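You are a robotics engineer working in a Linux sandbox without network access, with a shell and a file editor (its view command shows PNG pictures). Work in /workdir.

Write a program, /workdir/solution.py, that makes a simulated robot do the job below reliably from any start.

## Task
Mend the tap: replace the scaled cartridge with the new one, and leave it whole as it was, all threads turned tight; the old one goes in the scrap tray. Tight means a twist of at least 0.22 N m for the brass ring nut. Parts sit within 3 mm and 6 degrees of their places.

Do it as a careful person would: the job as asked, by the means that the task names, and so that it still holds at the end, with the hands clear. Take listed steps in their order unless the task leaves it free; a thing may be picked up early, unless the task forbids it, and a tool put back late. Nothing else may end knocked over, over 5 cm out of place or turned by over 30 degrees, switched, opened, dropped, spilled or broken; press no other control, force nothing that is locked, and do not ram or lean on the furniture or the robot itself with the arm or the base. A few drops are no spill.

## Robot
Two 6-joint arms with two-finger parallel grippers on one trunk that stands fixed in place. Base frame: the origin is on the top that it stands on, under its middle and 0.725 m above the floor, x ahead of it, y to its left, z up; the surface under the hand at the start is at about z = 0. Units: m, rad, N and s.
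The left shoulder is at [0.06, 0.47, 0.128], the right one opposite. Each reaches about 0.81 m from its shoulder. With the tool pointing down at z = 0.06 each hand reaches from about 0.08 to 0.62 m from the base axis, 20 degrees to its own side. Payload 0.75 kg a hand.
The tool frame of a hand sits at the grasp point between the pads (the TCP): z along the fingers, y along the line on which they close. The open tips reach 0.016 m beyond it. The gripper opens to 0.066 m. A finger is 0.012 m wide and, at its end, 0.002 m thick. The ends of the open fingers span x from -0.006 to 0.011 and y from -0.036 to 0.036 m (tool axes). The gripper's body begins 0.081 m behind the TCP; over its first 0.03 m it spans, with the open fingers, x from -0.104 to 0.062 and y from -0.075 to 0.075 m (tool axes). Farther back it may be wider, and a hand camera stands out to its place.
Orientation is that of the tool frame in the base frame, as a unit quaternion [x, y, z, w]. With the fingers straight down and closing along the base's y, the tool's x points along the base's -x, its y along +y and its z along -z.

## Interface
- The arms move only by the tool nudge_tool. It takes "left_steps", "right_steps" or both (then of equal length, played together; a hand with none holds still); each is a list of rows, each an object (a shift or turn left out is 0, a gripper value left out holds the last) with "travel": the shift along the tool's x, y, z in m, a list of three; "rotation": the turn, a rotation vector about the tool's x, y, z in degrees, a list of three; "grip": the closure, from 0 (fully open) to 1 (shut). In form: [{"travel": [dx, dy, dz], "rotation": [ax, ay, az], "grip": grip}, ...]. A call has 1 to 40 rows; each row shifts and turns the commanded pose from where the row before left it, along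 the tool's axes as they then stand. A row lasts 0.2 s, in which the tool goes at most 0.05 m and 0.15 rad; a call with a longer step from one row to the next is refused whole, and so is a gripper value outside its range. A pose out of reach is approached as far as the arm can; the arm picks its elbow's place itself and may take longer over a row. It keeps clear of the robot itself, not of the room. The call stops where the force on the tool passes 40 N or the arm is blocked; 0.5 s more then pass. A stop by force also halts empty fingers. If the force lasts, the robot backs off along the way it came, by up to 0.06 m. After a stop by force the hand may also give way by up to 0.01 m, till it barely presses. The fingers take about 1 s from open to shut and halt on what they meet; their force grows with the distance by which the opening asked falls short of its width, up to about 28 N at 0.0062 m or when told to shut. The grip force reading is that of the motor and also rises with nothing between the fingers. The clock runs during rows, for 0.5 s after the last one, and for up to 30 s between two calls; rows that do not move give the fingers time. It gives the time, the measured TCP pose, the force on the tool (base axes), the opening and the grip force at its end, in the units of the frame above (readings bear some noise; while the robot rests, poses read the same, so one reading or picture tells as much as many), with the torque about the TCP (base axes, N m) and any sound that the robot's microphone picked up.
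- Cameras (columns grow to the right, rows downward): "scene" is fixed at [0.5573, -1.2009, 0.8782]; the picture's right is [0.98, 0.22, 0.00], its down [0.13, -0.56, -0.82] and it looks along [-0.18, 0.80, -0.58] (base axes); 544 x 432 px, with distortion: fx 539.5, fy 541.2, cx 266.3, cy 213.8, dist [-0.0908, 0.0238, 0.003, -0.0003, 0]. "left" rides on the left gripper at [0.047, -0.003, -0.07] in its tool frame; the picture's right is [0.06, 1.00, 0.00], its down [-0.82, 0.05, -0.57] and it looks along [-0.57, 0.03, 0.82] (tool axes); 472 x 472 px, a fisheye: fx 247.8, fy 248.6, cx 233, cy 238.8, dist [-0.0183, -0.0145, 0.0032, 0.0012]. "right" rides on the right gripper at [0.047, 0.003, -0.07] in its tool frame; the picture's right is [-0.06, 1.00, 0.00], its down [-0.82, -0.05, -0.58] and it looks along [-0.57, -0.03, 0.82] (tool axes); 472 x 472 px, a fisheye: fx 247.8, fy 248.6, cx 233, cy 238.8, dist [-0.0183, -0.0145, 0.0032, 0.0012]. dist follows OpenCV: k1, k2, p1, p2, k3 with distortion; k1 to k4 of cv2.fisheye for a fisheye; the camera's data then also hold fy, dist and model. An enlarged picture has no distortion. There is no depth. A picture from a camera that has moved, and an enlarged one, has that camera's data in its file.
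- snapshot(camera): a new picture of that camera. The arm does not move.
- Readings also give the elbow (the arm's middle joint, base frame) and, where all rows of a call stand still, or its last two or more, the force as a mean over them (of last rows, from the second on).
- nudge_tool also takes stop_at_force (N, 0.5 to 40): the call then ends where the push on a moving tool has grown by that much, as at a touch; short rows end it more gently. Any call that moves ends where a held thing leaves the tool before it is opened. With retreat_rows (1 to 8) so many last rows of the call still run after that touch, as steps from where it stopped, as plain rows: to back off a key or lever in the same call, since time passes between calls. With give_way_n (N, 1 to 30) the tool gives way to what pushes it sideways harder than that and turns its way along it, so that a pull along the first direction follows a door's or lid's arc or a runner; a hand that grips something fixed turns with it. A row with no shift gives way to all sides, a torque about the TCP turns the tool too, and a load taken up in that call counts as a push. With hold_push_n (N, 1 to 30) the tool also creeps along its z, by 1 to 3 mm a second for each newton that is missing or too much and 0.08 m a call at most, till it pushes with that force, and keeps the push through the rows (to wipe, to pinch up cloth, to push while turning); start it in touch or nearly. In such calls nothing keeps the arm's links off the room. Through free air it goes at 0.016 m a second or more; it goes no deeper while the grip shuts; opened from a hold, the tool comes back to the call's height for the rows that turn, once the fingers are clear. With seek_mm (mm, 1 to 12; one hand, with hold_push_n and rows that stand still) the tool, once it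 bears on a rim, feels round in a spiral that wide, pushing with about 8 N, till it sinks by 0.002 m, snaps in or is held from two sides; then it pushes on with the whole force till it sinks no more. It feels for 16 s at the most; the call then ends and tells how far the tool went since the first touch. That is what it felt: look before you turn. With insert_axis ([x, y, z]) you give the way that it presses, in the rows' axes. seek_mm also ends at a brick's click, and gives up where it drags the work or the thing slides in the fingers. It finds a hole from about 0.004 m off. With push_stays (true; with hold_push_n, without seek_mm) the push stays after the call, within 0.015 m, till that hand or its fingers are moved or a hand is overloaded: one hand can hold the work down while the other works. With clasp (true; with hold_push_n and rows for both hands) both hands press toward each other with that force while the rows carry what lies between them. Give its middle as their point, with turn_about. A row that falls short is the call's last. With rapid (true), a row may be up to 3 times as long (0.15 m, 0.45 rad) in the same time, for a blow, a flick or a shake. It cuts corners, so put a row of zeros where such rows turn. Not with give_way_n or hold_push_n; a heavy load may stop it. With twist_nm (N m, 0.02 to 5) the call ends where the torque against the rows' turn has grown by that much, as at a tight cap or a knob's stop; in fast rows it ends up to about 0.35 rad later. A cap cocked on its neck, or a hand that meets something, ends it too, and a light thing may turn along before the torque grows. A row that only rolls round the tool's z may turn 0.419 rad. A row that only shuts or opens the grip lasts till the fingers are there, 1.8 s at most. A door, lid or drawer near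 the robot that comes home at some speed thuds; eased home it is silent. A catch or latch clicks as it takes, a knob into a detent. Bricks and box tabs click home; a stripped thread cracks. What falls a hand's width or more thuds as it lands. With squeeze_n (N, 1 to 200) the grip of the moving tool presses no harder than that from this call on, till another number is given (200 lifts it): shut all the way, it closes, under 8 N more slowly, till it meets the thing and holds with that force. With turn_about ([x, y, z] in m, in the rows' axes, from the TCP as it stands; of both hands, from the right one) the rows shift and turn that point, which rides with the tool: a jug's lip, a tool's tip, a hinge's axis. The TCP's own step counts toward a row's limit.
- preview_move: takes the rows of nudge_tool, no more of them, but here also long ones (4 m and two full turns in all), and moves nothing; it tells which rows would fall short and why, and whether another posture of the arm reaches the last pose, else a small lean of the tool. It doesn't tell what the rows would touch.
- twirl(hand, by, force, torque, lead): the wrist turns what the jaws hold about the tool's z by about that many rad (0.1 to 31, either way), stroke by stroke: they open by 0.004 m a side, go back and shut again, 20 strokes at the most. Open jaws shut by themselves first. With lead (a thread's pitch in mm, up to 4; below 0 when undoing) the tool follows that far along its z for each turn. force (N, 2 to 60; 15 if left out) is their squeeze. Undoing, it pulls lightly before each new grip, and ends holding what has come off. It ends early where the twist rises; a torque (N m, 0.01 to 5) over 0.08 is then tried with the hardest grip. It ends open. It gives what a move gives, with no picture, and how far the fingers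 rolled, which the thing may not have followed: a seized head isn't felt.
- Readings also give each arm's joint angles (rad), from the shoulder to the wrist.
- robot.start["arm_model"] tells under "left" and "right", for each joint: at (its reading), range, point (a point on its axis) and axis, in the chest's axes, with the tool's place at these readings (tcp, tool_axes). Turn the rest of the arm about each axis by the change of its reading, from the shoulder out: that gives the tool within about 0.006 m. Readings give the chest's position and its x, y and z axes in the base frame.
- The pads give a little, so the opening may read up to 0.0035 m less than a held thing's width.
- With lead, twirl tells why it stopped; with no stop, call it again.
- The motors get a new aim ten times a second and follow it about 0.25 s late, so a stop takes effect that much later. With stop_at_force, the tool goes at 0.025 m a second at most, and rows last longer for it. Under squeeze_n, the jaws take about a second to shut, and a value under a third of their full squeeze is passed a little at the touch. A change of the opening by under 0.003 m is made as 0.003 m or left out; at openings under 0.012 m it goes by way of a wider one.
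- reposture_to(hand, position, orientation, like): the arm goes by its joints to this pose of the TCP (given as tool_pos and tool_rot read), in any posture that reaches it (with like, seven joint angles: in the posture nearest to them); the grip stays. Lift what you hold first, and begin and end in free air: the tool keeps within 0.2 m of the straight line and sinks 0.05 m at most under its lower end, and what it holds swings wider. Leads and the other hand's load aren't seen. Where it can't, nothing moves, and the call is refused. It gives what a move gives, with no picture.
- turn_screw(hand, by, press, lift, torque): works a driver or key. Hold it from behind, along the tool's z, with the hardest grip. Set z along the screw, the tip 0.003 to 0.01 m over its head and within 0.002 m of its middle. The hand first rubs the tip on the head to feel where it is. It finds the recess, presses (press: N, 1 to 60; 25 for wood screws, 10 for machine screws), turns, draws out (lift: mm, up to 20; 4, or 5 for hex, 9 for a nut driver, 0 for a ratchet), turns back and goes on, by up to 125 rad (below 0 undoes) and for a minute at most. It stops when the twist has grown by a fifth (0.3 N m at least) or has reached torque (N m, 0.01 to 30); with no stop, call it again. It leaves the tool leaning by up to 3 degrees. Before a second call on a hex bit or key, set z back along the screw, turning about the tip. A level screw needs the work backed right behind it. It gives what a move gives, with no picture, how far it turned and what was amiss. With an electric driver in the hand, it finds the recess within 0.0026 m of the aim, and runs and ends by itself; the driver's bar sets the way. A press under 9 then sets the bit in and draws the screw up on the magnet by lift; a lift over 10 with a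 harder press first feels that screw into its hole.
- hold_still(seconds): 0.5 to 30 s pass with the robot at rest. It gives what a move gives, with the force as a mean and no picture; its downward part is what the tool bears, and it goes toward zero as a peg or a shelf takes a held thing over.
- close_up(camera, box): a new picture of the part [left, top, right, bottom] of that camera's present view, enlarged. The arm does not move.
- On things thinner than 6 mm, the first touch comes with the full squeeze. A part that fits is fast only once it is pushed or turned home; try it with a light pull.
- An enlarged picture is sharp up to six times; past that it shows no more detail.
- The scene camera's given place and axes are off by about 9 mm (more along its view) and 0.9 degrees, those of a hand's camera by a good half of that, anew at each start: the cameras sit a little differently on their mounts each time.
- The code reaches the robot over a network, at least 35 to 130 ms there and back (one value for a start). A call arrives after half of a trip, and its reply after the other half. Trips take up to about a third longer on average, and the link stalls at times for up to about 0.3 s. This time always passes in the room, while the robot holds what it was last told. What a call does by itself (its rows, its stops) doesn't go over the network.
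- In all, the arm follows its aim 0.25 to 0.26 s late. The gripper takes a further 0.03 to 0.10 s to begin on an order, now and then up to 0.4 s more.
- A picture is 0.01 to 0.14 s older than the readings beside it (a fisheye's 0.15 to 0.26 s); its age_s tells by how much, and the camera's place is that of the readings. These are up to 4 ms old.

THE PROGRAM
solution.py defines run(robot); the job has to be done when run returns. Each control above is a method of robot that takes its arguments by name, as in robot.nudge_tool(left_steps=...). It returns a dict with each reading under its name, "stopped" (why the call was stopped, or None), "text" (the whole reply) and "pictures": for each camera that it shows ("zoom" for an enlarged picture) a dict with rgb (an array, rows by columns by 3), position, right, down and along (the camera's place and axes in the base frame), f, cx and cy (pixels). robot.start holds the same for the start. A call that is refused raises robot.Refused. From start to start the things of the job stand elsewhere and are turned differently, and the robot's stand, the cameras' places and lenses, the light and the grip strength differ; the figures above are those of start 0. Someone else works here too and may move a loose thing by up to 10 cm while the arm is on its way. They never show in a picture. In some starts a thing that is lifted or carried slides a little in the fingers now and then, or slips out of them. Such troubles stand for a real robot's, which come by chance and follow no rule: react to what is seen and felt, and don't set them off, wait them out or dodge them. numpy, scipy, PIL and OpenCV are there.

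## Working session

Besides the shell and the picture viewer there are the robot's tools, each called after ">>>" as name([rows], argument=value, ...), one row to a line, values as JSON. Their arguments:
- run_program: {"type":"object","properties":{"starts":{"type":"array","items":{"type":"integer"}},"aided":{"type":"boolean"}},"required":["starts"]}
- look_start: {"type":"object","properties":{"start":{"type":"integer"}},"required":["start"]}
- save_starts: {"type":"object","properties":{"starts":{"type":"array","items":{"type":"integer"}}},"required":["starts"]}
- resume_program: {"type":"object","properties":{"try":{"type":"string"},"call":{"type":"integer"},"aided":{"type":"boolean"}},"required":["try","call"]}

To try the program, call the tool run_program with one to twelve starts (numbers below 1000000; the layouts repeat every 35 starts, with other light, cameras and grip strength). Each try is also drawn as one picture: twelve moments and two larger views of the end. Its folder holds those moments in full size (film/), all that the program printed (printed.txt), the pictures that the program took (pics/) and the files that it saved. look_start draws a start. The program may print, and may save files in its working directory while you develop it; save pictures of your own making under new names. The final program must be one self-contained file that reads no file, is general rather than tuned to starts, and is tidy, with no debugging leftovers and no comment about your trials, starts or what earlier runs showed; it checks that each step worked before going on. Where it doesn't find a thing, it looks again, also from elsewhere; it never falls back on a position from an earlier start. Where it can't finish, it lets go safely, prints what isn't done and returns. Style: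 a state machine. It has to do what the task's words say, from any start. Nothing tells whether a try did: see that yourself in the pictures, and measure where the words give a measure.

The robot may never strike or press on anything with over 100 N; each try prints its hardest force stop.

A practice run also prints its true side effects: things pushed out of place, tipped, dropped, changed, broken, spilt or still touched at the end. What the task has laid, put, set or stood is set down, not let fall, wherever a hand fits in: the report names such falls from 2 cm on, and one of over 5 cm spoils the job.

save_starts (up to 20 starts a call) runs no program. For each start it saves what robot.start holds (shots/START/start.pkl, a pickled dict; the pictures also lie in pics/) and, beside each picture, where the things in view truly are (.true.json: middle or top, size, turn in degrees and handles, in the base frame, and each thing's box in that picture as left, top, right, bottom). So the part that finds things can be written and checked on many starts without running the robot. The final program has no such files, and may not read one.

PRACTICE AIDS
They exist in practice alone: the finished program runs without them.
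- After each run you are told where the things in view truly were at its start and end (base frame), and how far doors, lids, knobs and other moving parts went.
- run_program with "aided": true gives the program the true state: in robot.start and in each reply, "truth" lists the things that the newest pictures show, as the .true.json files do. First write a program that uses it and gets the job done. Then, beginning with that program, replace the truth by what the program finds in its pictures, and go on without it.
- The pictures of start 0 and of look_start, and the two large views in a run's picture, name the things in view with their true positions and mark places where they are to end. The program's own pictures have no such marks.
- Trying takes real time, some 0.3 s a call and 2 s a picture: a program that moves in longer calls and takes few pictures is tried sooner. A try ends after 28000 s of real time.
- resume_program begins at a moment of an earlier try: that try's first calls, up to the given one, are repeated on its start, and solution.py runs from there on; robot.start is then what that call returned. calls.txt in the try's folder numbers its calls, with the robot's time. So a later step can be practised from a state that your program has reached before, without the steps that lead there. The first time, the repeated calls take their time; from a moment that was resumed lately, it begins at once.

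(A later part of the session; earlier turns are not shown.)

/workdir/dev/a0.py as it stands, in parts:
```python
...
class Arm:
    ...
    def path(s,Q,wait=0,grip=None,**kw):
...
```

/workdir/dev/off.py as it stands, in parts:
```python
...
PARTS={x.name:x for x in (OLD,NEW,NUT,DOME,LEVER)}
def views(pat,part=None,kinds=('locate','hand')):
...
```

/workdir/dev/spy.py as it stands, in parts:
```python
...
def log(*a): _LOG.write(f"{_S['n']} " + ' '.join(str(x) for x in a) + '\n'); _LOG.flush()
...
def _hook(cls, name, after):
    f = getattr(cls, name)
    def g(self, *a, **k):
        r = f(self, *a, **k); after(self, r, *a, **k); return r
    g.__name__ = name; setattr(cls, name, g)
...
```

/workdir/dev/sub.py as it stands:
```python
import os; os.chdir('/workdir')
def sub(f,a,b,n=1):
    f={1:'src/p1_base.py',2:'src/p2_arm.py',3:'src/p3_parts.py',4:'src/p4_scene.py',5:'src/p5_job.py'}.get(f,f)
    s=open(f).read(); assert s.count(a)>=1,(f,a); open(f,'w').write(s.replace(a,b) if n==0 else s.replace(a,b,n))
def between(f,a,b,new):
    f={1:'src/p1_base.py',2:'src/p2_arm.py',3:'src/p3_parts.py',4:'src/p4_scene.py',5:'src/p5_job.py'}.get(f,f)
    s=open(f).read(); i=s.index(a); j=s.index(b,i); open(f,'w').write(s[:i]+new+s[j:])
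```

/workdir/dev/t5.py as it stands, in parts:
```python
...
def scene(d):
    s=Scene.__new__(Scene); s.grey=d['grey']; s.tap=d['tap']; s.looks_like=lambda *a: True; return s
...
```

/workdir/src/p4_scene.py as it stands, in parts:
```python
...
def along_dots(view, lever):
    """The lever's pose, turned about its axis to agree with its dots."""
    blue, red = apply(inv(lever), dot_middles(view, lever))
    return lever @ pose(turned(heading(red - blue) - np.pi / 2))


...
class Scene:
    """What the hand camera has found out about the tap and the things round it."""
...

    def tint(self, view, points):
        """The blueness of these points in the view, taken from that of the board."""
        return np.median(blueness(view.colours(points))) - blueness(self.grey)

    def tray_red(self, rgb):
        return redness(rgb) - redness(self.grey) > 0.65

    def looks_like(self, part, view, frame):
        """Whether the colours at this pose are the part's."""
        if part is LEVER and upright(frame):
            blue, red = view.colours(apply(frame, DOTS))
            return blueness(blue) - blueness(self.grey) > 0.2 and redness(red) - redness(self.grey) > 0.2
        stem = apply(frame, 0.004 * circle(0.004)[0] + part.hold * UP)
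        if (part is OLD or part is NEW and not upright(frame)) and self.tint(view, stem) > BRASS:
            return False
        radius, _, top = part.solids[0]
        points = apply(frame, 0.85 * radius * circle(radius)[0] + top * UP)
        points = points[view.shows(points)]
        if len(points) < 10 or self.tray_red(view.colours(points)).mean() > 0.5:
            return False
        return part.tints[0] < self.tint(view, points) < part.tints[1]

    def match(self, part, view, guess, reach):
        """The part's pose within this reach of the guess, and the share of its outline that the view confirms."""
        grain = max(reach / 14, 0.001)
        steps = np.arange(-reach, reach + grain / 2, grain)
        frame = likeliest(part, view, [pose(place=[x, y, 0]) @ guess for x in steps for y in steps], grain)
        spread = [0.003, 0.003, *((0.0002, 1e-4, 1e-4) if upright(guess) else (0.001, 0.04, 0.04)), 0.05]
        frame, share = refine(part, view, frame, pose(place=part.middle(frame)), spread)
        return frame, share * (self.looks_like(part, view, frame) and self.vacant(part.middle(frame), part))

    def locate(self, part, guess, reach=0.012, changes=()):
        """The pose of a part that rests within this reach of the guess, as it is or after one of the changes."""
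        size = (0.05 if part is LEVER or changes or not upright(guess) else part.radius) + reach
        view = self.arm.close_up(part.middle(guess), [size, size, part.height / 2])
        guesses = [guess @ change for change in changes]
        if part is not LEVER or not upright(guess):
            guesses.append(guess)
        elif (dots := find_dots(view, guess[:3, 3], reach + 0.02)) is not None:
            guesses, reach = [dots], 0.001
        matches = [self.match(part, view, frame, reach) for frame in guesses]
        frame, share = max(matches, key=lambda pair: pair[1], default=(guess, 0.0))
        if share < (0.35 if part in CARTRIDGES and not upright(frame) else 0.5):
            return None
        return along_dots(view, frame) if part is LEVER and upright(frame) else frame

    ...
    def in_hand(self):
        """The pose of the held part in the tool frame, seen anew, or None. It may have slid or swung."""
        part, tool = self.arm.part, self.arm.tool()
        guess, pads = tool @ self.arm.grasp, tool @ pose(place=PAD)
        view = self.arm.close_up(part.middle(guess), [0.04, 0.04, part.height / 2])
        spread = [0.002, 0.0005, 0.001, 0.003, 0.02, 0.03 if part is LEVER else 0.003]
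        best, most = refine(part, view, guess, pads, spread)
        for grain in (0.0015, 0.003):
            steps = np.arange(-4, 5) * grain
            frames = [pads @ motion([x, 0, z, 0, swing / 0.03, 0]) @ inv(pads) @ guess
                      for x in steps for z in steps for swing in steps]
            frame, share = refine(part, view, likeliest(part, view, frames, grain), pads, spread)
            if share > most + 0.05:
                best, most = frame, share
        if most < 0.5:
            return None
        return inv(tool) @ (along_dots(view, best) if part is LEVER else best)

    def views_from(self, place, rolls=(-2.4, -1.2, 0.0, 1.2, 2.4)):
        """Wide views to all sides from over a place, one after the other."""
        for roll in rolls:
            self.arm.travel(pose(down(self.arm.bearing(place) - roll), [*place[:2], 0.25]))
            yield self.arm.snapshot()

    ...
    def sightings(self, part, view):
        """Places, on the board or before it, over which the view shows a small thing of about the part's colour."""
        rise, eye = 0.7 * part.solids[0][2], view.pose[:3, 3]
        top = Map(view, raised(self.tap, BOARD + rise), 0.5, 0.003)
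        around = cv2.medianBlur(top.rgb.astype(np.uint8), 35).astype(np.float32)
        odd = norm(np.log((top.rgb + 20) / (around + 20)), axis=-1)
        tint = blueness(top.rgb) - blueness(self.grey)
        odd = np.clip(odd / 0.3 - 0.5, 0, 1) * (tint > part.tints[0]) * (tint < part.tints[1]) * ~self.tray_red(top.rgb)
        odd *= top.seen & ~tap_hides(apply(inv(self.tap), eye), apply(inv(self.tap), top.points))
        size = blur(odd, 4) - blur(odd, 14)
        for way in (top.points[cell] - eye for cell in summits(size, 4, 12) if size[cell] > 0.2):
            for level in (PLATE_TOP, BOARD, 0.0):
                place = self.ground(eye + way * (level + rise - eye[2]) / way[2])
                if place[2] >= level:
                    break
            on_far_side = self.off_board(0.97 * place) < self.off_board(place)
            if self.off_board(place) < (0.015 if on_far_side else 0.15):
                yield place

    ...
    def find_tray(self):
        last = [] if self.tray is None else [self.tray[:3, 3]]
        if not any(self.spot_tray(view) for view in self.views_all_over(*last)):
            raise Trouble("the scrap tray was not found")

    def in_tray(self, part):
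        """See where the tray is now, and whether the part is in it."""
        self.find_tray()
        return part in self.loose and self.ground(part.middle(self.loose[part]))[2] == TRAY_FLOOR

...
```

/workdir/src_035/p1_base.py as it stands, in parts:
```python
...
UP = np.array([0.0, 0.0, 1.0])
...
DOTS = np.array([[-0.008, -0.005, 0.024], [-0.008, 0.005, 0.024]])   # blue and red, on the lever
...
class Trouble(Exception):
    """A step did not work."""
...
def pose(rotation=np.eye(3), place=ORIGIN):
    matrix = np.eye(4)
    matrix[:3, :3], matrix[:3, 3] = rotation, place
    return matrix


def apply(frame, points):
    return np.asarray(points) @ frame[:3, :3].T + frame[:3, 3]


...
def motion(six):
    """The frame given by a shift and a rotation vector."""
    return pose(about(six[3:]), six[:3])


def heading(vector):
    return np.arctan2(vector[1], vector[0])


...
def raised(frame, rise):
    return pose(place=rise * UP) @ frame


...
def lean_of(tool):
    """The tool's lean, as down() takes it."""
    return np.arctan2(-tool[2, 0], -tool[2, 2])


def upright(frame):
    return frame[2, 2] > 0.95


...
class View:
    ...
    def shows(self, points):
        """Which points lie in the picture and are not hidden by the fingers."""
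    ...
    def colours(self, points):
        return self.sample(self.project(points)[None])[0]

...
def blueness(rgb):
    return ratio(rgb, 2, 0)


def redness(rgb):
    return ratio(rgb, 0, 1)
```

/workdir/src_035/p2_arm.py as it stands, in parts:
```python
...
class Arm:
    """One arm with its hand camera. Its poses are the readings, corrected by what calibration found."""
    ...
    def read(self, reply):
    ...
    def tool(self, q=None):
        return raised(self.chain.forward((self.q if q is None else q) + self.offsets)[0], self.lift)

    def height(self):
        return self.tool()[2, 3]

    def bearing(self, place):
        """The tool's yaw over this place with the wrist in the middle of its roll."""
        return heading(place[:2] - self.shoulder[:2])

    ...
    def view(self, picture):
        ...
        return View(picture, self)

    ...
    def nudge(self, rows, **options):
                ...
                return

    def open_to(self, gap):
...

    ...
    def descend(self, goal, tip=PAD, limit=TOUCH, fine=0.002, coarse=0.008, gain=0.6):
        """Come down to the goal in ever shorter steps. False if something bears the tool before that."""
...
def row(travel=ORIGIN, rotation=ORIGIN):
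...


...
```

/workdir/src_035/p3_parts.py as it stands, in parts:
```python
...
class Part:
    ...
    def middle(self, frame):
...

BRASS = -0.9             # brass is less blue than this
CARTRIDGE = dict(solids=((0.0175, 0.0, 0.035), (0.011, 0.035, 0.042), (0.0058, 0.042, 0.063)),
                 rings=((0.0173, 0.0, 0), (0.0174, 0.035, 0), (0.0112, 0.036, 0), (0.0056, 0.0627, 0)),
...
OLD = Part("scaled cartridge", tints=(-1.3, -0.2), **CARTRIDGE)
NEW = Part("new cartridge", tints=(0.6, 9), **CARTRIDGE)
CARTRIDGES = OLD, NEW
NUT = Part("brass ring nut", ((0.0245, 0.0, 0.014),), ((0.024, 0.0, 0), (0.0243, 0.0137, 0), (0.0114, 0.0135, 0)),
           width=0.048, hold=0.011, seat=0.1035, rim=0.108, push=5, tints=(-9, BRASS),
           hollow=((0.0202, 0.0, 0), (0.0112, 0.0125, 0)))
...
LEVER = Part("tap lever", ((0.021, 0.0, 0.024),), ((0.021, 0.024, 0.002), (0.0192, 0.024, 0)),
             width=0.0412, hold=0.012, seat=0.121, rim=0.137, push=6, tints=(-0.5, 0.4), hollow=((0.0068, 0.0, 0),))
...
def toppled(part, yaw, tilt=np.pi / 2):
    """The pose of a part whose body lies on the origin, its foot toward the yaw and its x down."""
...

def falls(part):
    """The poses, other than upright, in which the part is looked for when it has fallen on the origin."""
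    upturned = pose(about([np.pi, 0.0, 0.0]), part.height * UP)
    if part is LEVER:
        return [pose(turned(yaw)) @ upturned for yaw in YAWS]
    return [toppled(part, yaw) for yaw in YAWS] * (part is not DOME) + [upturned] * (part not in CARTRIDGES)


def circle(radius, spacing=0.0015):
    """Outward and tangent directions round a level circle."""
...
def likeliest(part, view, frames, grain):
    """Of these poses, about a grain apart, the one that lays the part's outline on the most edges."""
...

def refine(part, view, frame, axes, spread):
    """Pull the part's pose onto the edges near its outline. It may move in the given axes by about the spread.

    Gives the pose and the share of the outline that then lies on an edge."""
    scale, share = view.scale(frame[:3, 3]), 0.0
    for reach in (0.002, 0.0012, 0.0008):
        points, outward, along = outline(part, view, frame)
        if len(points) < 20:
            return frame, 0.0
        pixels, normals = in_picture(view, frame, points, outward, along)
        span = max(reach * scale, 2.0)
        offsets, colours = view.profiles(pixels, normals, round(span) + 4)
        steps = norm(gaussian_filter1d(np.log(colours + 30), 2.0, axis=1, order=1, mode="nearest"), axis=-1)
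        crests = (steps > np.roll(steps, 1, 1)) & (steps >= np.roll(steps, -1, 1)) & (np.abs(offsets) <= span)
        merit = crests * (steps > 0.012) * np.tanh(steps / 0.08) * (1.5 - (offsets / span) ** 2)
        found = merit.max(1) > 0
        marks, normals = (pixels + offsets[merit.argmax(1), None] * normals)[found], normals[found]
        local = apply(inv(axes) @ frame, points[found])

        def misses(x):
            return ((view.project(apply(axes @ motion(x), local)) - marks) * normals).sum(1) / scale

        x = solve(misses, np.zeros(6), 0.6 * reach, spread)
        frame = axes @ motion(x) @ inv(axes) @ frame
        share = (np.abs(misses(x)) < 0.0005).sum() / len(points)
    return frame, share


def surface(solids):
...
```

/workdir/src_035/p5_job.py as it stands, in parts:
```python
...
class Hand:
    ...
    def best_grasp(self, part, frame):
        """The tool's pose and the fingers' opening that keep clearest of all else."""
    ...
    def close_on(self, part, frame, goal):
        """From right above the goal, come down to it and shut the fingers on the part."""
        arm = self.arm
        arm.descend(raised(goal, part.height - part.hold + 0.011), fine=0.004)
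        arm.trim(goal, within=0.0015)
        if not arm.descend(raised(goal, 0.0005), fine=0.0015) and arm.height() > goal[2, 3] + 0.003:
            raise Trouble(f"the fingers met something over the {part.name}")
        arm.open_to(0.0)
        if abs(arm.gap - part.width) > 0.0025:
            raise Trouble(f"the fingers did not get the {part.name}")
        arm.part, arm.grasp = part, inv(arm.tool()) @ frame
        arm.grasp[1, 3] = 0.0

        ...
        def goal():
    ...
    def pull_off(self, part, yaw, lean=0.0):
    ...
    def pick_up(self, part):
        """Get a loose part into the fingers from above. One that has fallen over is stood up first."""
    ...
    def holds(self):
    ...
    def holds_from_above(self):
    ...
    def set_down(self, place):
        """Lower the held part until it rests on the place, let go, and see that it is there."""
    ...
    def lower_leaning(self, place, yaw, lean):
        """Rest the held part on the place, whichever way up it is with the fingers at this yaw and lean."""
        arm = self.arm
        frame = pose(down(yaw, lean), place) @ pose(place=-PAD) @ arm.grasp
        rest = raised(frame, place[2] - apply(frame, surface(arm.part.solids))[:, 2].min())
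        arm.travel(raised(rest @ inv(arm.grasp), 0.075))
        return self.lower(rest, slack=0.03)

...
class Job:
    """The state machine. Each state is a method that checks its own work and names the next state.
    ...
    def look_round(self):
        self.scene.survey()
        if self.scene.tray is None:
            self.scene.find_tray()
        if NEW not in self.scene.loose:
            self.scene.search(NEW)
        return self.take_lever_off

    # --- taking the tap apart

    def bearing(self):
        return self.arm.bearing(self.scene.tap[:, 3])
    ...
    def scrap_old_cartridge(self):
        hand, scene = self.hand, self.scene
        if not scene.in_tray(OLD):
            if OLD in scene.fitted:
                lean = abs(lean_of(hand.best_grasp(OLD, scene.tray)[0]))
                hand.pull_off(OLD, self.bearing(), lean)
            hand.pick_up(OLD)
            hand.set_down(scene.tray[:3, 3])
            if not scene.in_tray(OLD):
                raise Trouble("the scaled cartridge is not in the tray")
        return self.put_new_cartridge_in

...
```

```bash
cd /workdir && tools/lc 035 48 345 405; echo; tools/lc 035 43 66 100; echo; tools/lc 035 45 592 640; echo; tools/lc 035 47 425 460
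```

```text
358 hand NEW [2. -0.2 63.2] d [-0.5 -0.2 0.] [0.1 -0.5 -0.] 0.74 0.0105 err [-0. 0.2 -1.] tilt 2/2 
362 hand NEW [2.3 -0.2 62.3] d [0.3 -0.1 -0.9] [0.2 -0.3 0.] 0.77 0.0105 err [-0.8 -0.5 0.2] tilt 0/1 
383 touch tip [1.6 0.8 105.9] fz 7.85 
386 STOP stopped in row 10: it sank and bears again, or is held from two sides 
386 SEEK -> [5.1 3.4 92.5] 
398 touch tip [1.1 0.3 73.8] fz 18.81 

70 pull LEVER True fz -6.5 side 8 
71 STOP stopped in row 5: the held thing left the tool 
71 TROUBLE stopped in row 5: the held thing left the tool gap 0.0 
(5x) 92 locate LEVER None 0.18 TRUE at [5.4 172.2 24.] tilt 0 
95 locate LEVER [6. 146. 11.9] yaw -91.8 0.71 err [1.6 0.3 -0.1] tilt 0/0 
97 locate LEVER [5.5 146.1 12.] yaw -91.8 0.68 err [1.2 0.5 -0.] tilt 0/0 

595 STOP stopped in row 7: the held thing left the tool 
595 TROUBLE stopped in row 7: the held thing left the tool gap 0.0 
(9x) 621 locate DOME None 0.18 TRUE at [-8.2 -156.9 24.] tilt 0 
624 locate DOME [-8.8 -157.3 11.8] 0.63 err [-0.3 -0.7 -0.7] tilt 0/0 
626 locate DOME [-8.4 -157.2 11.8] 0.85 err [-0. -0.4 -0.7] tilt 0/0 
630 locate DOME [-8.2 -157.1 11.6] 0.7 err [0.1 -0.2 -0.9] tilt 0/0 

428 STOP stopped in row 8: the held thing left the tool 
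428 TROUBLE stopped in row 8: the held thing left the tool gap 0.0 
438 locate NUT [-151.7 -210.3 11.9] 0.82 err [-1.8 0.5 -0.1] tilt 0/0 
440 locate NUT [-151.8 -210.3 12.] 0.89 err [-2. 0.5 -0.] tilt 0/0 
444 locate NUT [-151.8 -210.1 12.] 0.87 err [-2. 0.6 -0.] tilt 0/0 
```

```bash
cd /workdir && python - <<'E'
import sys; sys.path.insert(0,'dev')
from sub import *
sub(3,'''def falls(part):''','''def lowest(part, frame):
    return apply(frame, surface(part.solids))[:, 2].min()


def propped(part, frame):
    """The poses that a toppled part has there if one of its ends rests on something."""
    place = apply(frame, part.solids[0][2] / 2 * UP)
    tilted = [pose(place=place) @ toppled(part, heading(-frame[:, 2]), tilt) for tilt in np.arange(0.82, 2.1, 0.15)]
    return [raised(its, lowest(part, frame) - lowest(part, its)) for its in tilted]


def falls(part):''')
sub(5,"place[2] - apply(frame, surface(arm.part.solids))[:, 2].min())","place[2] - lowest(arm.part, frame))")
between(4,"        matches = [self.match(part, view, frame, reach)","        return along_dots(view, frame)",'''        frame, share = best([(guess, 0.0)] + [self.match(part, view, its, reach) for its in guesses])
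        fallen = part in CARTRIDGES and not upright(frame)
        if fallen and share > 0.25:
            frame, share = best([(frame, share)] + [self.match(part, view, its, 0.02) for its in propped(part, frame)])
        if share < (0.35 if fallen else 0.5):
            return None
''')
sub(3,'''def refine(part, view''','''def best(matches):
    return max(matches, key=lambda match: match[1])


def refine(part, view''')
between(4,"        best, most = refine(part, view, guess, pads, spread)","    def views_from(",'''        held, most = refine(part, view, guess, pads, spread)
        for grain in (0.0015, 0.003):
            steps = np.arange(-4, 5) * grain
            frames = [pads @ motion([x, 0, z, 0, swing / 0.03, 0]) @ inv(pads) @ guess
                      for x in steps for z in steps for swing in steps]
            frame, share = refine(part, view, likeliest(part, view, frames, grain), pads, spread)
            if share > most + 0.05:
                held, most = frame, share
        if most < 0.5:
            return None
        return inv(tool) @ (along_dots(view, held) if part is LEVER else held)

''')
sub(5,'''        if not arm.descend(raised(goal, 0.0005), fine=0.0015) and arm.height() > goal[2, 3] + 0.003:
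''','''        arm.descend(raised(goal, 0.0005), fine=0.0015)
        if arm.height() > goal[2, 3] + (0.003 if upright(frame) else 0.007):
''')
between(5,"        if not scene.in_tray(OLD):\n            if OLD in","        return self.put_new_cartridge_in",'''        scene.find_tray()
        if OLD in scene.fitted:
            hand.pull_off(OLD, self.bearing(), abs(lean_of(hand.best_grasp(OLD, scene.tray)[0])))
        hand.pick_up(OLD)
        hand.set_down(scene.tray[:3, 3])
        if not scene.in_tray(OLD):
            raise Trouble("the scaled cartridge is not in the tray")
''')
E
cat > dev/f5.py <<'E'
# fault injection: cartridges slip out, at the lift or on the way; the job ends once the new one is in
_rng=np.random.default_rng(); _follow=Arm.follow; _plan={OLD:list(_rng.permutation(['lift','way'])),NEW:[_rng.choice(['lift','way'])]}
def _f(self,path):
    job,part=_S['job'],self.part
    if _plan.get(part) and job.hand.holds() and part not in job.scene.fitted and len(path)>4 and job.hand.holds_from_above():
        way=self.tool(path[-1])[:3,3]-self.tool()[:3,3]; kind='way' if norm(way[:2])>.08 else 'lift' if way[2]>.025 else None
        if kind==_plan[part][-1] and (kind=='way' or _S['n']-_S['n0']<22):
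            _plan[part].pop(); _follow(self,path[:max(1,int(len(path)*_rng.uniform(.3,1)))])
            self.open_to(self.gap+.006); self.nudge([row()]*2); self.open_to(0.0); log('=== DROP',part.name,kind,apply(inv(job.scene.tap),self.tool()[:3,3])*1000)
            self.stopped='injected'; return
    _follow(self,path)
Arm.follow=_f
_hook(Hand,'close_on',lambda self,r,*a: _S.update(n0=_S['n']))
ATTEMPTS=8
Job.screw_nut_on=lambda self: None
E
tools/mk dev/f5.py
```

```text
(no output)
```

>>> run_program(starts=[46,50,52,53,54,55], aided=true)

```text
start 46: the program ran to its end; ended at 1166 s after 763 calls; force stops 0; side effects: mixtap worn was dropped, not set down; picture: runs/036_start46/film.png
truly, at the start (base frame, m): mixer tap body middle [0.233, -0.312, 0.06], turned -40.0 degrees; new cartridge middle [0.259, -0.093, 0.044], turned 173.0 degrees; chrome dome middle [0.254, -0.287, 0.109], turned -40.0 degrees; tap lever middle [0.236, -0.308, 0.133], turned -40.0 degrees; scrap tray top [0.1, -0.123, 0.016], turned -46.0 degrees; utility room door lever middle [0.416, 0.479, 0.296], turned to -0.0 degrees (shut 0.0, open 40.0); plumbing board middle [0.31, -0.267, 0.006], turned -46.0 degrees; utility room door middle [0.613, 0.69, 0.274], turned to 88.0 degrees (shut 0.0, open 100.0); scrap tray middle [0.1, -0.123, 0.025], turned -46.0 degrees; tap leaflet middle [0.506, -0.039, 0.133], turned -51.0 degrees
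truly, at the end (base frame, m): mixer tap body middle [0.233, -0.312, 0.06], turned -40.0 degrees; new cartridge middle [0.253, -0.288, 0.106], turned -83.0 degrees; brass ring nut middle [0.411, -0.235, 0.019], turned -77.0 degrees; chrome dome middle [0.402, -0.345, 0.024], turned -62.0 degrees; tap lever middle [0.307, -0.43, 0.024], turned -81.0 degrees; scaled cartridge middle [0.099, -0.125, 0.048], turned 162.0 degrees; scrap tray top [0.098, -0.122, 0.016], turned -45.0 degrees; utility room door lever middle [0.416, 0.479, 0.296], turned to -0.0 degrees (shut 0.0, open 40.0); plumbing board middle [0.31, -0.267, 0.006], turned -46.0 degrees; scrap tray middle [0.098, -0.122, 0.025], turned -45.0 degrees; utility room door middle [0.613, 0.69, 0.274], turned to 88.0 degrees (shut 0.0, open 100.0); tap leaflet middle [0.506, -0.039, 0.133], turned -51.0 degrees
truly, parts that move: utility room door lever turns from 0 (shut) to 40 (open) degrees: -0 at the start, -0 to -0 on the way, -0 at the end; utility room door turns from 0 (shut) to 100 (open) degrees: 88 at the start, 88 to 88 on the way, 88 at the end
The tap is mended, and the scaled cartridge is in the scrap tray.

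start 50: the program ran to its end; ended at 690 s after 460 calls; force stops 0; side effects: none; picture: runs/036_start50/film.png
truly, at the start (base frame, m): mixer tap body middle [0.332, -0.266, 0.06], turned -62.0 degrees; new cartridge middle [0.219, -0.143, 0.044], turned 22.0 degrees; chrome dome middle [0.36, -0.251, 0.109], turned -62.0 degrees; tap lever middle [0.336, -0.264, 0.133], turned -62.0 degrees; scrap tray top [0.107, -0.12, 0.016], turned -47.0 degrees; utility room door lever middle [0.416, 0.479, 0.296], turned to -0.0 degrees (shut 0.0, open 40.0); utility room door middle [0.613, 0.69, 0.274], turned to 88.0 degrees (shut 0.0, open 100.0); plumbing board middle [0.315, -0.267, 0.006], turned -47.0 degrees
truly, at the end (base frame, m): mixer tap body middle [0.332, -0.266, 0.06], turned -62.0 degrees; new cartridge middle [0.359, -0.251, 0.106], turned 0.0 degrees; brass ring nut middle [0.478, -0.468, 0.019], turned -135.0 degrees; chrome dome middle [0.477, -0.36, 0.024], turned -87.0 degrees; tap lever middle [0.359, -0.415, 0.024], turned -79.0 degrees; scaled cartridge middle [0.108, -0.121, 0.048], turned -18.0 degrees; scrap tray top [0.107, -0.12, 0.016], turned -47.0 degrees; utility room door lever middle [0.416, 0.479, 0.296], turned to -0.0 degrees (shut 0.0, open 40.0); plumbing board middle [0.315, -0.267, 0.006], turned -47.0 degrees; tap leaflet middle [0.454, 0.024, 0.133], turned -48.0 degrees; scrap tray middle [0.107, -0.12, 0.025], turned -47.0 degrees; utility room door middle [0.613, 0.69, 0.274], turned to 88.0 degrees (shut 0.0, open 100.0)
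truly, parts that move: utility room door lever turns from 0 (shut) to 40 (open) degrees: -0 at the start, -0 to -0 on the way, -0 at the end; utility room door turns from 0 (shut) to 100 (open) degrees: 88 at the start, 88 to 88 on the way, 88 at the end
The tap is mended, and the scaled cartridge is in the scrap tray.

start 52: the program ran to its end; ended at 709 s after 451 calls; force stops 0; side effects: none; picture: runs/036_start52/film.png
truly, at the start (base frame, m): mixer tap body middle [0.39, -0.328, 0.06], turned -22.0 degrees; new cartridge middle [0.297, -0.225, 0.044], turned -74.0 degrees; chrome dome middle [0.401, -0.299, 0.109], turned -22.0 degrees; tap lever middle [0.391, -0.324, 0.133], turned -22.0 degrees; scrap tray top [0.117, -0.149, 0.016], turned -42.0 degrees; utility room door lever middle [0.416, 0.479, 0.296], turned to -0.0 degrees (shut 0.0, open 40.0); plumbing board middle [0.335, -0.281, 0.006], turned -42.0 degrees; utility room door middle [0.613, 0.69, 0.274], turned to 88.0 degrees (shut 0.0, open 100.0)
truly, at the end (base frame, m): mixer tap body middle [0.389, -0.328, 0.06], turned -22.0 degrees; new cartridge middle [0.402, -0.299, 0.106], turned -96.0 degrees; brass ring nut middle [0.526, -0.409, 0.019], turned -128.0 degrees; chrome dome middle [0.431, -0.465, 0.024], turned -46.0 degrees; tap lever middle [0.214, -0.324, 0.024], turned -46.0 degrees; scaled cartridge middle [0.117, -0.15, 0.048], turned 30.0 degrees; scrap tray top [0.117, -0.149, 0.016], turned -42.0 degrees; utility room door lever middle [0.416, 0.479, 0.296], turned to -0.0 degrees (shut 0.0, open 40.0); plumbing board middle [0.335, -0.281, 0.006], turned -42.0 degrees; tap leaflet middle [0.502, -0.042, 0.133], turned -46.0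 degrees; utility room door middle [0.613, 0.69, 0.274], turned to 88.0 degrees (shut 0.0, open 100.0); scrap tray middle [0.117, -0.149, 0.025], turned -42.0 degrees
truly, parts that move: utility room door lever turns from 0 (shut) to 40 (open) degrees: -0 at the start, -0 to -0 on the way, -0 at the end; utility room door turns from 0 (shut) to 100 (open) degrees: 88 at the start, 88 to 88 on the way, 88 at the end
The tap is mended, and the scaled cartridge is in the scrap tray.

start 53: the program ran to its end; ended at 657 s after 429 calls; force stops 0; side effects: none; picture: runs/036_start53/film.png
truly, at the start (base frame, m): mixer tap body middle [0.404, -0.318, 0.06], turned -94.0 degrees; new cartridge middle [0.253, -0.185, 0.044], turned -34.0 degrees; chrome dome middle [0.436, -0.32, 0.109], turned -94.0 degrees; tap lever middle [0.409, -0.319, 0.133], turned -94.0 degrees; scrap tray top [0.131, -0.115, 0.016], turned -44.0 degrees; utility room door lever middle [0.416, 0.479, 0.296], turned to -0.0 degrees (shut 0.0, open 40.0); utility room door middle [0.613, 0.69, 0.274], turned to 88.0 degrees (shut 0.0, open 100.0); plumbing board middle [0.345, -0.253, 0.006], turned -44.0 degrees
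truly, at the end (base frame, m): mixer tap body middle [0.404, -0.318, 0.06], turned -94.0 degrees; new cartridge middle [0.435, -0.321, 0.106], turned -68.0 degrees; brass ring nut middle [0.542, -0.452, 0.019], turned -146.0 degrees; chrome dome middle [0.237, -0.279, 0.024], turned -67.0 degrees; tap lever middle [0.421, -0.482, 0.024], turned -92.0 degrees; scaled cartridge middle [0.13, -0.116, 0.048], turned -38.0 degrees; scrap tray top [0.131, -0.115, 0.016], turned -44.0 degrees; utility room door lever middle [0.416, 0.479, 0.296], turned to -0.0 degrees (shut 0.0, open 40.0); plumbing board middle [0.345, -0.253, 0.006], turned -44.0 degrees; tap leaflet middle [0.571, -0.08, 0.133], turned -44.0 degrees; utility room door middle [0.613, 0.69, 0.274], turned to 88.0 degrees (shut 0.0, open 100.0); scrap tray middle [0.131, -0.115, 0.025], turned -44.0 degrees
truly, parts that move: utility room door lever turns from 0 (shut) to 40 (open) degrees: -0 at the start, -0 to -0 on the way, -0 at the end; utility room door turns from 0 (shut) to 100 (open) degrees: 88 at the start, 88 to 88 on the way, 88 at the end
The tap is mended, and the scaled cartridge is in the scrap tray.

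start 54: the program ran to its end; ended at 659 s after 444 calls; force stops 0; side effects: none; picture: runs/036_start54/film.png
truly, at the start (base frame, m): mixer tap body middle [0.369, -0.319, 0.06], turned -59.0 degrees; new cartridge middle [0.257, -0.082, 0.044], turned 135.0 degrees; chrome dome middle [0.396, -0.303, 0.109], turned -59.0 degrees; tap lever middle [0.373, -0.317, 0.133], turned -59.0 degrees; scrap tray top [0.127, -0.117, 0.016], turned -50.0 degrees; utility room door lever middle [0.416, 0.479, 0.296], turned to -0.0 degrees (shut 0.0, open 40.0); plumbing board middle [0.325, -0.277, 0.006], turned -50.0 degrees; utility room door middle [0.613, 0.69, 0.274], turned to 88.0 degrees (shut 0.0, open 100.0)
truly, at the end (base frame, m): mixer tap body middle [0.369, -0.319, 0.06], turned -59.0 degrees; new cartridge middle [0.396, -0.303, 0.106], turned 99.0 degrees; brass ring nut middle [0.433, -0.551, 0.019], turned -126.0 degrees; chrome dome middle [0.464, -0.448, 0.024], turned -82.0 degrees; tap lever middle [0.337, -0.472, 0.024], turned -91.0 degrees; scaled cartridge middle [0.128, -0.118, 0.048], turned -3.0 degrees; scrap tray top [0.127, -0.117, 0.016], turned -50.0 degrees; utility room door lever middle [0.416, 0.479, 0.296], turned to -0.0 degrees (shut 0.0, open 40.0); plumbing board middle [0.325, -0.277, 0.006], turned -50.0 degrees; tap leaflet middle [0.576, -0.096, 0.133], turned -44.0 degrees; utility room door middle [0.613, 0.69, 0.274], turned to 88.0 degrees (shut 0.0, open 100.0); scrap tray middle [0.127, -0.117, 0.025], turned -50.0 degrees
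truly, parts that move: utility room door lever turns from 0 (shut) to 40 (open) degrees: -0 at the start, -0 to -0 on the way, -0 at the end; utility room door turns from 0 (shut) to 100 (open) degrees: 88 at the start, 88 to 88 on the way, 88 at the end
The tap is mended, and the scaled cartridge is in the scrap tray.

start 55: the program ran to its end; ended at 760 s after 486 calls; force stops 0; side effects: mixtap worn was dropped, not set down; picture: runs/036_start55/film.png
truly, at the start (base frame, m): mixer tap body middle [0.334, -0.348, 0.06], turned -21.0 degrees; new cartridge middle [0.379, -0.154, 0.044], turned 11.0 degrees; chrome dome middle [0.345, -0.319, 0.109], turned -21.0 degrees; tap lever middle [0.336, -0.344, 0.133], turned -21.0 degrees; scrap tray top [0.165, -0.164, 0.016], turned -98.0 degrees; utility room door lever middle [0.416, 0.479, 0.296], turned to -0.0 degrees (shut 0.0, open 40.0); utility room door middle [0.613, 0.69, 0.274], turned to 88.0 degrees (shut 0.0, open 100.0); plumbing board middle [0.359, -0.271, 0.006], turned -48.0 degrees
truly, at the end (base frame, m): mixer tap body middle [0.334, -0.348, 0.06], turned -21.0 degrees; new cartridge middle [0.379, -0.154, 0.044], turned 11.0 degrees; brass ring nut middle [0.525, -0.495, 0.019], turned -81.0 degrees; chrome dome middle [0.487, -0.395, 0.024], turned -37.0 degrees; tap lever middle [0.398, -0.478, 0.024], turned -91.0 degrees; scaled cartridge middle [0.178, -0.117, 0.039], turned 20.0 degrees; scrap tray top [0.17, -0.146, 0.016], turned -86.0 degrees; scrap tray middle [0.17, -0.146, 0.025], turned -86.0 degrees; utility room door lever middle [0.416, 0.479, 0.296], turned to -0.0 degrees (shut 0.0, open 40.0); plumbing board middle [0.359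, -0.271, 0.006], turned -48.0 degrees; tap leaflet middle [0.547, -0.053, 0.133], turned -46.0 degrees; utility room door middle [0.613, 0.69, 0.274], turned to 88.0 degrees (shut 0.0, open 100.0)
truly, parts that move: utility room door lever turns from 0 (shut) to 40 (open) degrees: -0 at the start, -0 to -0 on the way, -0 at the end; utility room door turns from 0 (shut) to 100 (open) degrees: 88 at the start, 88 to 88 on the way, 88 at the end
Not done: the step 'scrap old cartridge' and all after it, because the fingers did not get the scaled cartridge.
```

```bash
cd /workdir && grep -c DROP runs/036*/log.txt; tools/lc 036 46 290 | grep -v "tray\|touch" | cut -c1-105| head -60; echo; tools/lc 036 55 280 | grep -v "tray" | cut -c1-105 | head -30
```

```text
runs/036_start46/log.txt:3
runs/036_start50/log.txt:1
runs/036_start52/log.txt:1
runs/036_start53/log.txt:1
runs/036_start54/log.txt:1
runs/036_start55/log.txt:1
295 pull OLD True fz -23.6 side 3 
297 hand OLD [3.2 -0.1 62.8] d [-0. -0.1 0.7] [-0. 0.4 0.] 0.84 0.0108 err [0.6 0.4 -0.3] tilt 2/1 
299 HEARD thud fz -1.0 
301 === DROP OLD way [25.8 177.7 207.5] 
301 TROUBLE injected gap 0.0 
(1x) 310 locate OLD None 0.33 TRUE at [22.2 127.8 29.] tilt 90 
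311 locate OLD [25.9 158.9 26.5] 0.67 err [0.8 0.7 -1.2] tilt 88/90 
313 locate OLD [23. 125.5 27.3] 0.66 err [-20.7 20.4 2.1] tilt 83/90 
315 locate OLD [26.7 159.1 25.9] 0.8 err [0.8 0.9 -2.5] tilt 89/90 
(2x) 325 locate OLD None 0.35 TRUE at [22.2 127.8 29.] tilt 90 
326 locate OLD [26.4 158.9 25.1] 0.67 err [0.7 0.5 -2.5] tilt 87/90 
328 locate OLD [20.1 122.3 34.1] 0.65 err [-17.7 18.4 0.9] tilt 98/90 
330 locate OLD [27. 159. 25.7] 0.78 err [1. 1.1 -2.7] tilt 89/90 
375 locate OLD [4.2 -249.7 27.1] 0.77 err [0.5 -0.4 0.2] tilt 86/90 
380 locate OLD [4.8 -250.9 29.2] 0.84 err [1.9 -0.9 0.4] tilt 90/90 
421 locate OLD [-11.9 -244.9 12.] 0.82 err [0.7 -1.5 -0.5] tilt 0/0 
426 locate OLD [-11.4 -244.2 11.6] 0.87 err [0.5 -0.7 -0.9] tilt 0/0 
445 === DROP OLD lift [-12.7 -243.6 75.5] 
445 TROUBLE injected gap 0.0108 
460 pull OLD True fz -6.3 side 3 
468 hand OLD [2.2 0. 66.3] d [-0.6 0. 2.3] [0.1 -0.5 0.] 0.83 0.0108 err [-0.3 1. -0.8] tilt 1/2 
489 locate OLD [25.2 222.4 15.3] 0.8 err [0.3 0.9 -1.2] tilt 0/0 
495 locate NEW [152.7 120.1 11.1] 0.8 err [0.6 -0.2 -1.4] tilt 0/0 
515 hand NEW [1. -0.3 64.5] d [-1.1 -0.3 1.7] [0.2 -0.7 0.] 0.91 0.0108 err [0.5 0.9 -2.9] tilt 1/2 
518 HEARD thud fz 0.9 
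520 === DROP NEW way [40.8 29.1 214.3] 
520 TROUBLE injected gap 0.0 
529 locate NEW [52.7 139.2 23.9] 0.59 err [-21. 22. -5.] tilt 90/90 
(1x) 531 locate NEW None 0.71 TRUE at [51.3 140.4 29.] tilt 90 
533 locate NEW [54.5 173.4 28.2] 0.72 err [-0.8 1.6 -0.8] tilt 90/90 
(2x) 539 locate NEW None 0.76 TRUE at [51.3 140.4 29.] tilt 90 
542 locate NEW [54. 170.9 27.9] 0.73 err [0.7 -0.4 1.9] tilt 85/90 
(1x) 544 locate NEW None 0.67 TRUE at [51.3 140.4 29.] tilt 90 
546 locate NEW [54.5 173. 27.8] 0.75 err [-0.4 1.3 -1.1] tilt 90/90 
(1x) 550 locate NEW None 0.64 TRUE at [51.3 140.4 29.] tilt 90 
554 locate NEW [54.8 172.3 26.6] 0.77 err [0.2 1. -1.3] tilt 88/90 
556 locate NEW [40.5 139.1 27.9] 0.66 err [-8.9 22.3 -0.6] tilt 89/90 
556 TROUBLE the NEW was not where it had been gap 0.066 
(4x) 572 locate NEW None 0.37 TRUE at [51.3 140.2 29.] tilt 90 
575 locate NEW [54.2 172.3 28.3] 0.82 err [-0.3 0.7 -0.1] tilt 89/90 
577 locate NEW [45.8 137.3 28.6] 0.6 err [-15.2 22.2 -1.1] tilt 91/90 
579 locate NEW [54.4 173.1 27.9] 0.77 err [-0.7 1.5 -1.2] tilt 90/90 
579 TROUBLE the NEW was not where it had been gap 0.066 
(4x) 595 locate NEW None 0.41 TRUE at [51. 140.4 29.] tilt 90 
598 locate NEW [54. 173.5 29.1] 0.75 err [-0.9 1.5 -0.3] tilt 91/90 
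600 locate NEW [51.7 138.4 28.1] 0.66 err [-21.1 20.6 -0.2] tilt 89/90 
602 locate NEW [54.3 173.2 28.1] 0.78 err [-0.5 1.6 -1.] tilt 90/90 
644 locate NEW [5.6 -247.4 26.1] 0.86 err [1.8 -0.2 -1.7] tilt 88/90 
649 locate NEW [4.8 -248.4 28.7] 0.77 err [2. -1.5 -0.1] tilt 89/90 
689 locate NEW [-11.9 -244.8 12.] 0.83 err [0.7 -1.7 -0.5] tilt 0/0 
694 locate NEW [-11. -243.9 11.7] 0.84 err [0.7 -0.4 -0.8] tilt 0/0 
712 hand NEW [1.7 -0. 63.3] d [-0.5 -0. 0.6] [0.2 -0.9 0.] 0.88 0.0108 err [1.1 -0.8 -1.1] tilt 1/2 
716 hand NEW [1.5 -0. 63.1] d [-0.2 0. -0.2] [-0. -0.1 -0.] 0.86 0.0108 err [0.1 0.7 -0.9] tilt 0/1 
763 locate NEW [-0.8 0.6 74.] 0.83 err [-0.1 0.4 -0.5] tilt 0/0 
763 end cpu 63 drag [2.7 3.2 3.6] 

295 pull OLD True fz -16.8 side 6 
297 hand OLD [3.3 -0. 62.1] d [0.4 -0. 0.3] [0.1 0.2 -0.] 0.76 0.0105 err [-0.4 -1.3 0.2] tilt 2/1 
299 HEARD thud fz 0.7 
301 === DROP OLD way [73.8 197.3 207.5] 
301 TROUBLE injected gap 0.0 
310 locate OLD [99.5 225.3 31.5] 0.54 err [15.4 -9.6 -7.8] tilt 89/77 
312 locate OLD [98.5 224.7 28.5] 0.55 err [15.5 -11. -10.] tilt 87/77 
318 locate OLD [94.6 224.5 29.] 0.53 err [14. -13.4 -15.4] tilt 98/77 
327 touch tip [118.6 174.5 45.3] fz 14.7 
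328 touch tip [118.7 174.5 45.3] fz 23.73 
328 TROUBLE the fingers met something over the OLD gap 0.0238 
(1x) 348 locate OLD None 0.41 TRUE at [118.5 217.5 39.] tilt 77 
352 locate OLD [101.8 227.3 26.] 0.52 err [16.1 -9.3 -10.6] tilt 86/77 
354 locate OLD [100.8 227.2 27.8] 0.6 err [15.9 -10.6 -9.3] tilt 86/77 
354 TROUBLE the OLD was not where it had been gap 0.0655 
366 locate OLD [101.7 226.6 25.] 0.42 err [16.5 -10.1 -12.1] tilt 87/77 
375 touch tip [125.1 176.3 45.6] fz 12.74 
375 TROUBLE the fingers met something over the OLD gap 0.0238 
(1x) 389 locate OLD None 0.37 TRUE at [122.7 220.1 39.] tilt 77 
393 locate OLD [105.1 228.3 26.5] 0.54 err [16.8 -7.6 -9.6] tilt 85/77 
395 locate OLD [104.9 229.9 31.8] 0.42 err [15.9 -11.4 -6.] tilt 88/77 
407 touch tip [128.1 179.4 45.1] fz 13.37 
407 TROUBLE the fingers met something over the OLD gap 0.0413 
(1x) 421 locate OLD None 0.35 TRUE at [128.3 221.2 39.] tilt 77 
425 locate OLD [109.9 227.6 27.9] 0.56 err [17.9 -7.5 -7.8] tilt 84/77 
427 locate OLD [109.6 226.3 27.3] 0.49 err [18.6 -8.4 -5.9] tilt 79/77 
427 TROUBLE the OLD was not where it had been gap 0.0659 
439 locate OLD [110.3 227.2 27.8] 0.37 err [18.1 -8.3 -6.4] tilt 81/77 
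450 touch tip [140.8 181.8 45.8] fz 10.7 
450 TROUBLE the fingers met something over the OLD gap 0.0226 
```

```bash
cd /workdir; tools/vw 036 46:313,315,531,556 55:310,312,318,366
```

```text
(no output)
```

View /workdir/pics/a.png

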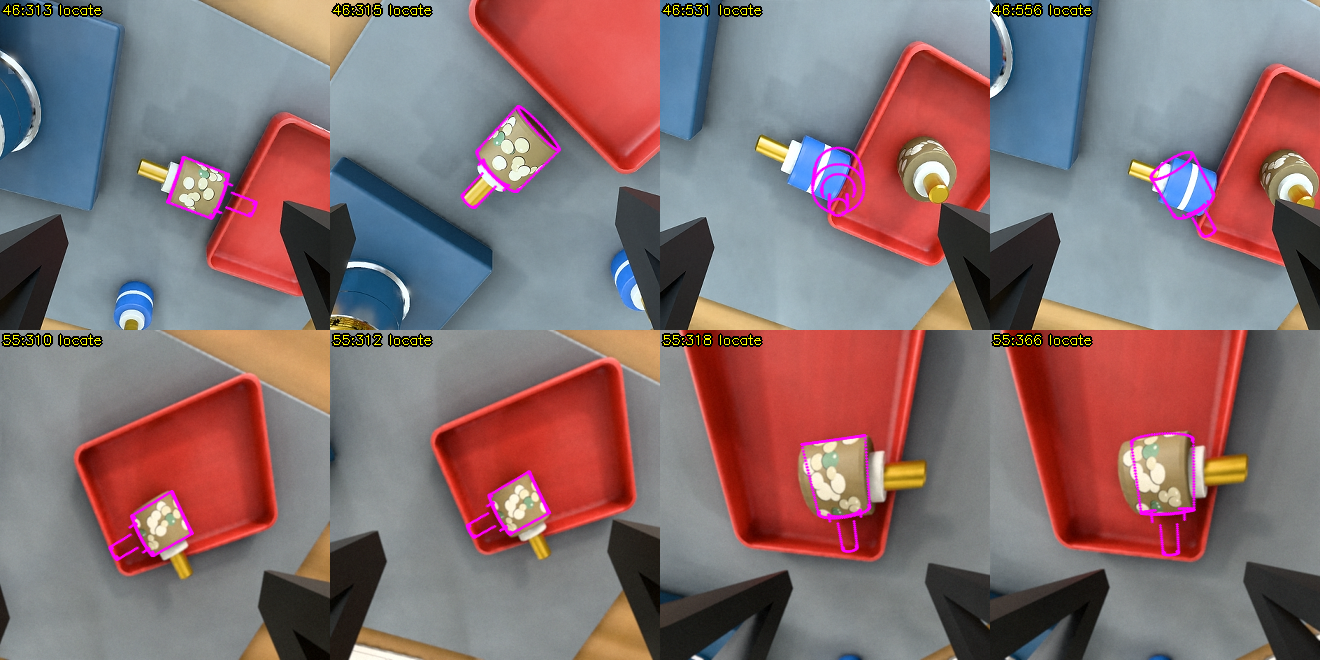

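```bash
cd /workdir && python - <<'E'
import sys; sys.path.insert(0,'dev')
from sub import *
between(4,"    def tint(self, view, points):","    def match(",'''    def tray_red(self, rgb):
        return redness(rgb) - redness(self.grey) > 0.65

    def tinted(self, rgb, tints):
        """Which colours, the tray's apart, have a blueness between the tints."""
        tint = blueness(rgb) - blueness(self.grey)
        return (tints[0] < tint) & (tint < tints[1]) & ~self.tray_red(rgb)

    def looks_like(self, part, view, frame):
        """Whether the colours at this pose are the part's."""
        if part is LEVER and upright(frame):
            blue, red = view.colours(apply(frame, DOTS))
            return blueness(blue) - blueness(self.grey) > 0.2 and redness(red) - redness(self.grey) > 0.2
        stem = view.colours(apply(frame, 0.004 * circle(0.004)[0] + part.hold * UP))
        if (part is OLD or part is NEW and not upright(frame)) and self.tinted(stem, BRASS).mean() < 0.5:
            return False
        radius, _, top = part.solids[0]
        points = apply(frame, 0.85 * radius * circle(radius)[0] + top * UP)
        points = points[view.shows(points)]
        return len(points) >= 10 and self.tinted(view.colours(points), part.tints).mean() > 0.4

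''')
between(4,"        tint = blueness(top.rgb) - blueness(self.grey)\n        odd = np.clip","        odd *= top.seen",'''        odd = np.clip(odd / 0.3 - 0.5, 0, 1) * self.tinted(top.rgb, part.tints)
''')
sub(3,"BRASS = -0.9             # brass is less blue than this\n","BRASS = (-9, -0.9)\n")
sub(3,"tints=(-9, BRASS)","tints=BRASS")
E
cat > dev/t8.py <<'E'
exec(open('/workdir/dev/off.py').read()); exec(open('/workdir/src/p4_scene.py').read())
import collections; R=collections.defaultdict(list)
for d in views('0[23][0-9]*',kinds=('locate',)):
    if d['F'] is None or d.get('true') is None or d.get('grey') is None: continue
    part=PARTS[d['part']]; ok=norm(apply(d['F'],[-.027*(part is LEVER),0,part.height/2])-d['true'][0])<.008
    if not ok or part is LEVER and upright(d['F']): continue
    sc=Scene(None); sc.grey=d['grey']
    r,_,top=part.solids[0]; P=apply(d['F'],.85*r*circle(r)[0]+top*UP); P=P[d['v'].shows(P)]
    if len(P): R[part.name,bool(upright(d['F'])),'ring'].append(sc.tinted(d['v'].colours(P),part.tints).mean())
    if part in CARTRIDGES: R[part.name,bool(upright(d['F'])),'stem'].append(sc.tinted(d['v'].colours(apply(d['F'],.004*circle(.004)[0]+part.hold*UP)),BRASS).mean())
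for k,v in sorted(R.items()): print(k,len(v),np.sort(v)[:8])
E
python dev/t8.py
cat > dev/t10.py <<'E'
exec(open('/workdir/dev/off.py').read()); exec(open('/workdir/src/p4_scene.py').read())
import sys,time
for d in views(sys.argv[1],kinds=('locate',)):
    part=PARTS[d['part']]
    if part not in CARTRIDGES or d.get('true') is None or d['true'][2]<20: continue
    c,yaw,tl,_=d['true']
    if c[2]>.07 or norm((d['G'][:3,3]-c)[:2])>.045: continue
    sc=Scene(types.SimpleNamespace(close_up=lambda *a:d['v'])); sc.grey=d['grey']
    F=sc.locate(part,d['G'],*((.02,falls(part)) if upright(d['G']) else ()))
    print(d['id'],'d%.2f'%norm(d['v'].pose[:3,3]-c),tl,None if F is None else '%.0f %s'%(np.degrees(np.arccos(F[2,2])),np.round((part.middle(F)-c)*1000).astype(int)))
E
python dev/t10.py '03[56]*' | paste - - - 
```

```text
('brass ring nut', False, 'ring') 15 [0.74 0.8  0.83 0.84 0.89 0.89 0.89 1.  ]
('brass ring nut', True, 'ring') 251 [0.56 0.78 0.83 0.86 0.86 0.87 0.87 0.89]
('chrome dome', False, 'ring') 10 [0.68 0.94 0.94 0.98 0.99 0.99 1.   1.  ]
('chrome dome', True, 'ring') 267 [1. 1. 1. 1. 1. 1. 1. 1.]
('new cartridge', False, 'ring') 63 [0.53 0.56 0.56 0.58 0.59 0.59 0.59 0.59]
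('new cartridge', False, 'stem') 63 [0.5  0.5  0.57 0.57 0.61 0.61 0.61 0.61]
('new cartridge', True, 'ring') 269 [0.59 0.59 0.6  0.71 0.71 0.71 0.71 0.71]
('new cartridge', True, 'stem') 269 [0.   0.54 0.54 0.54 0.54 0.57 0.57 0.57]
('scaled cartridge', False, 'ring') 23 [0.51 0.59 0.76 0.76 0.76 0.78 0.78 0.78]
('scaled cartridge', False, 'stem') 23 [0.5  0.5  0.54 0.54 0.71 0.71 0.75 0.75]
('scaled cartridge', True, 'ring') 67 [0.73 0.74 0.75 0.76 0.78 0.78 0.78 0.79]
('scaled cartridge', True, 'stem') 67 [0.25 0.32 0.32 0.32 0.36 0.36 0.36 0.5 ]
('tap lever', False, 'ring') 18 [0.89 1.   1.   1.   1.   1.   1.   1.  ]
035/46:335 d0.36 72 90 [-3  4 -6]	035/46:337 d0.27 72 82 [ 1  1 -4]	035/46:343 d0.16 72 71 [ 0  1 -2]
035/46:375 d0.36 72 90 [-2  4 -5]	035/46:377 d0.27 72 82 [ 1  2 -5]	035/46:403 d0.16 71 None
035/46:431 d0.17 70 None	035/46:443 d0.30 70 114 [  0  -2 -10]	035/46:445 d0.27 70 108 [ 0  4 -8]
035/46:447 d0.27 70 86 [  4   3 -12]	035/46:459 d0.13 70 None	035/46:482 d0.33 70 None
035/46:486 d0.31 70 None	035/46:488 d0.27 70 73 [ 0  2 -4]	035/46:500 d0.16 70 None
036/46:311 d0.31 90 88 [ 1  1 -1]	036/46:313 d0.28 90 80 [ 1 -1  1]	036/46:315 d0.28 90 89 [ 1  1 -2]
036/46:321 d0.17 90 None	036/46:326 d0.31 90 94 [ 0  1 -1]	036/46:328 d0.28 90 78 [ 1 -1  2]
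036/46:330 d0.27 90 89 [ 1  1 -3]	036/46:375 d0.16 90 86 [1 0 0]	036/46:380 d0.15 90 90 [ 2 -1  0]
036/46:529 d0.33 90 74 [ 0 -3  7]	036/46:531 d0.28 90 None	036/46:533 d0.28 90 90 [-1  2 -1]
036/46:536 d0.31 90 None	036/46:539 d0.31 90 None	036/46:542 d0.34 90 85 [1 0 2]
036/46:544 d0.28 90 None	036/46:546 d0.28 90 90 [ 0  1 -1]	036/46:550 d0.17 90 None
036/46:554 d0.31 90 88 [ 0  1 -1]	036/46:556 d0.28 90 None	036/46:566 d0.14 90 None
036/46:570 d0.31 90 None	036/46:575 d0.31 90 89 [0 1 0]	036/46:577 d0.28 90 None
036/46:579 d0.28 90 90 [-1  2 -1]	036/46:589 d0.16 90 None	036/46:593 d0.31 90 86 [-1  1  2]
036/46:598 d0.31 90 91 [-1  2  0]	036/46:600 d0.28 90 None	036/46:602 d0.28 90 90 [ 0  2 -1]
036/46:644 d0.16 90 88 [ 2  0 -2]	036/46:649 d0.15 90 89 [ 2 -1  0]	036/55:310 d0.29 77 80 [ 1 -1  4]
036/55:312 d0.25 77 77 [1 0 3]	036/55:318 d0.13 77 None	036/55:348 d0.09 77 None
036/55:352 d0.29 77 73 [0 0 2]	036/55:354 d0.25 77 77 [ 0 -1  4]	036/55:366 d0.13 77 None
036/55:389 d0.09 77 None	036/55:393 d0.29 77 73 [1 0 1]	036/55:395 d0.25 77 115 [ 2 -1 -2]
036/55:421 d0.13 77 None	036/55:425 d0.29 77 107 [ 2  2 -4]	036/55:427 d0.25 77 79 [ 1 -1  3]
036/55:439 d0.13 77 None	036/55:465 d0.13 78 None	
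```

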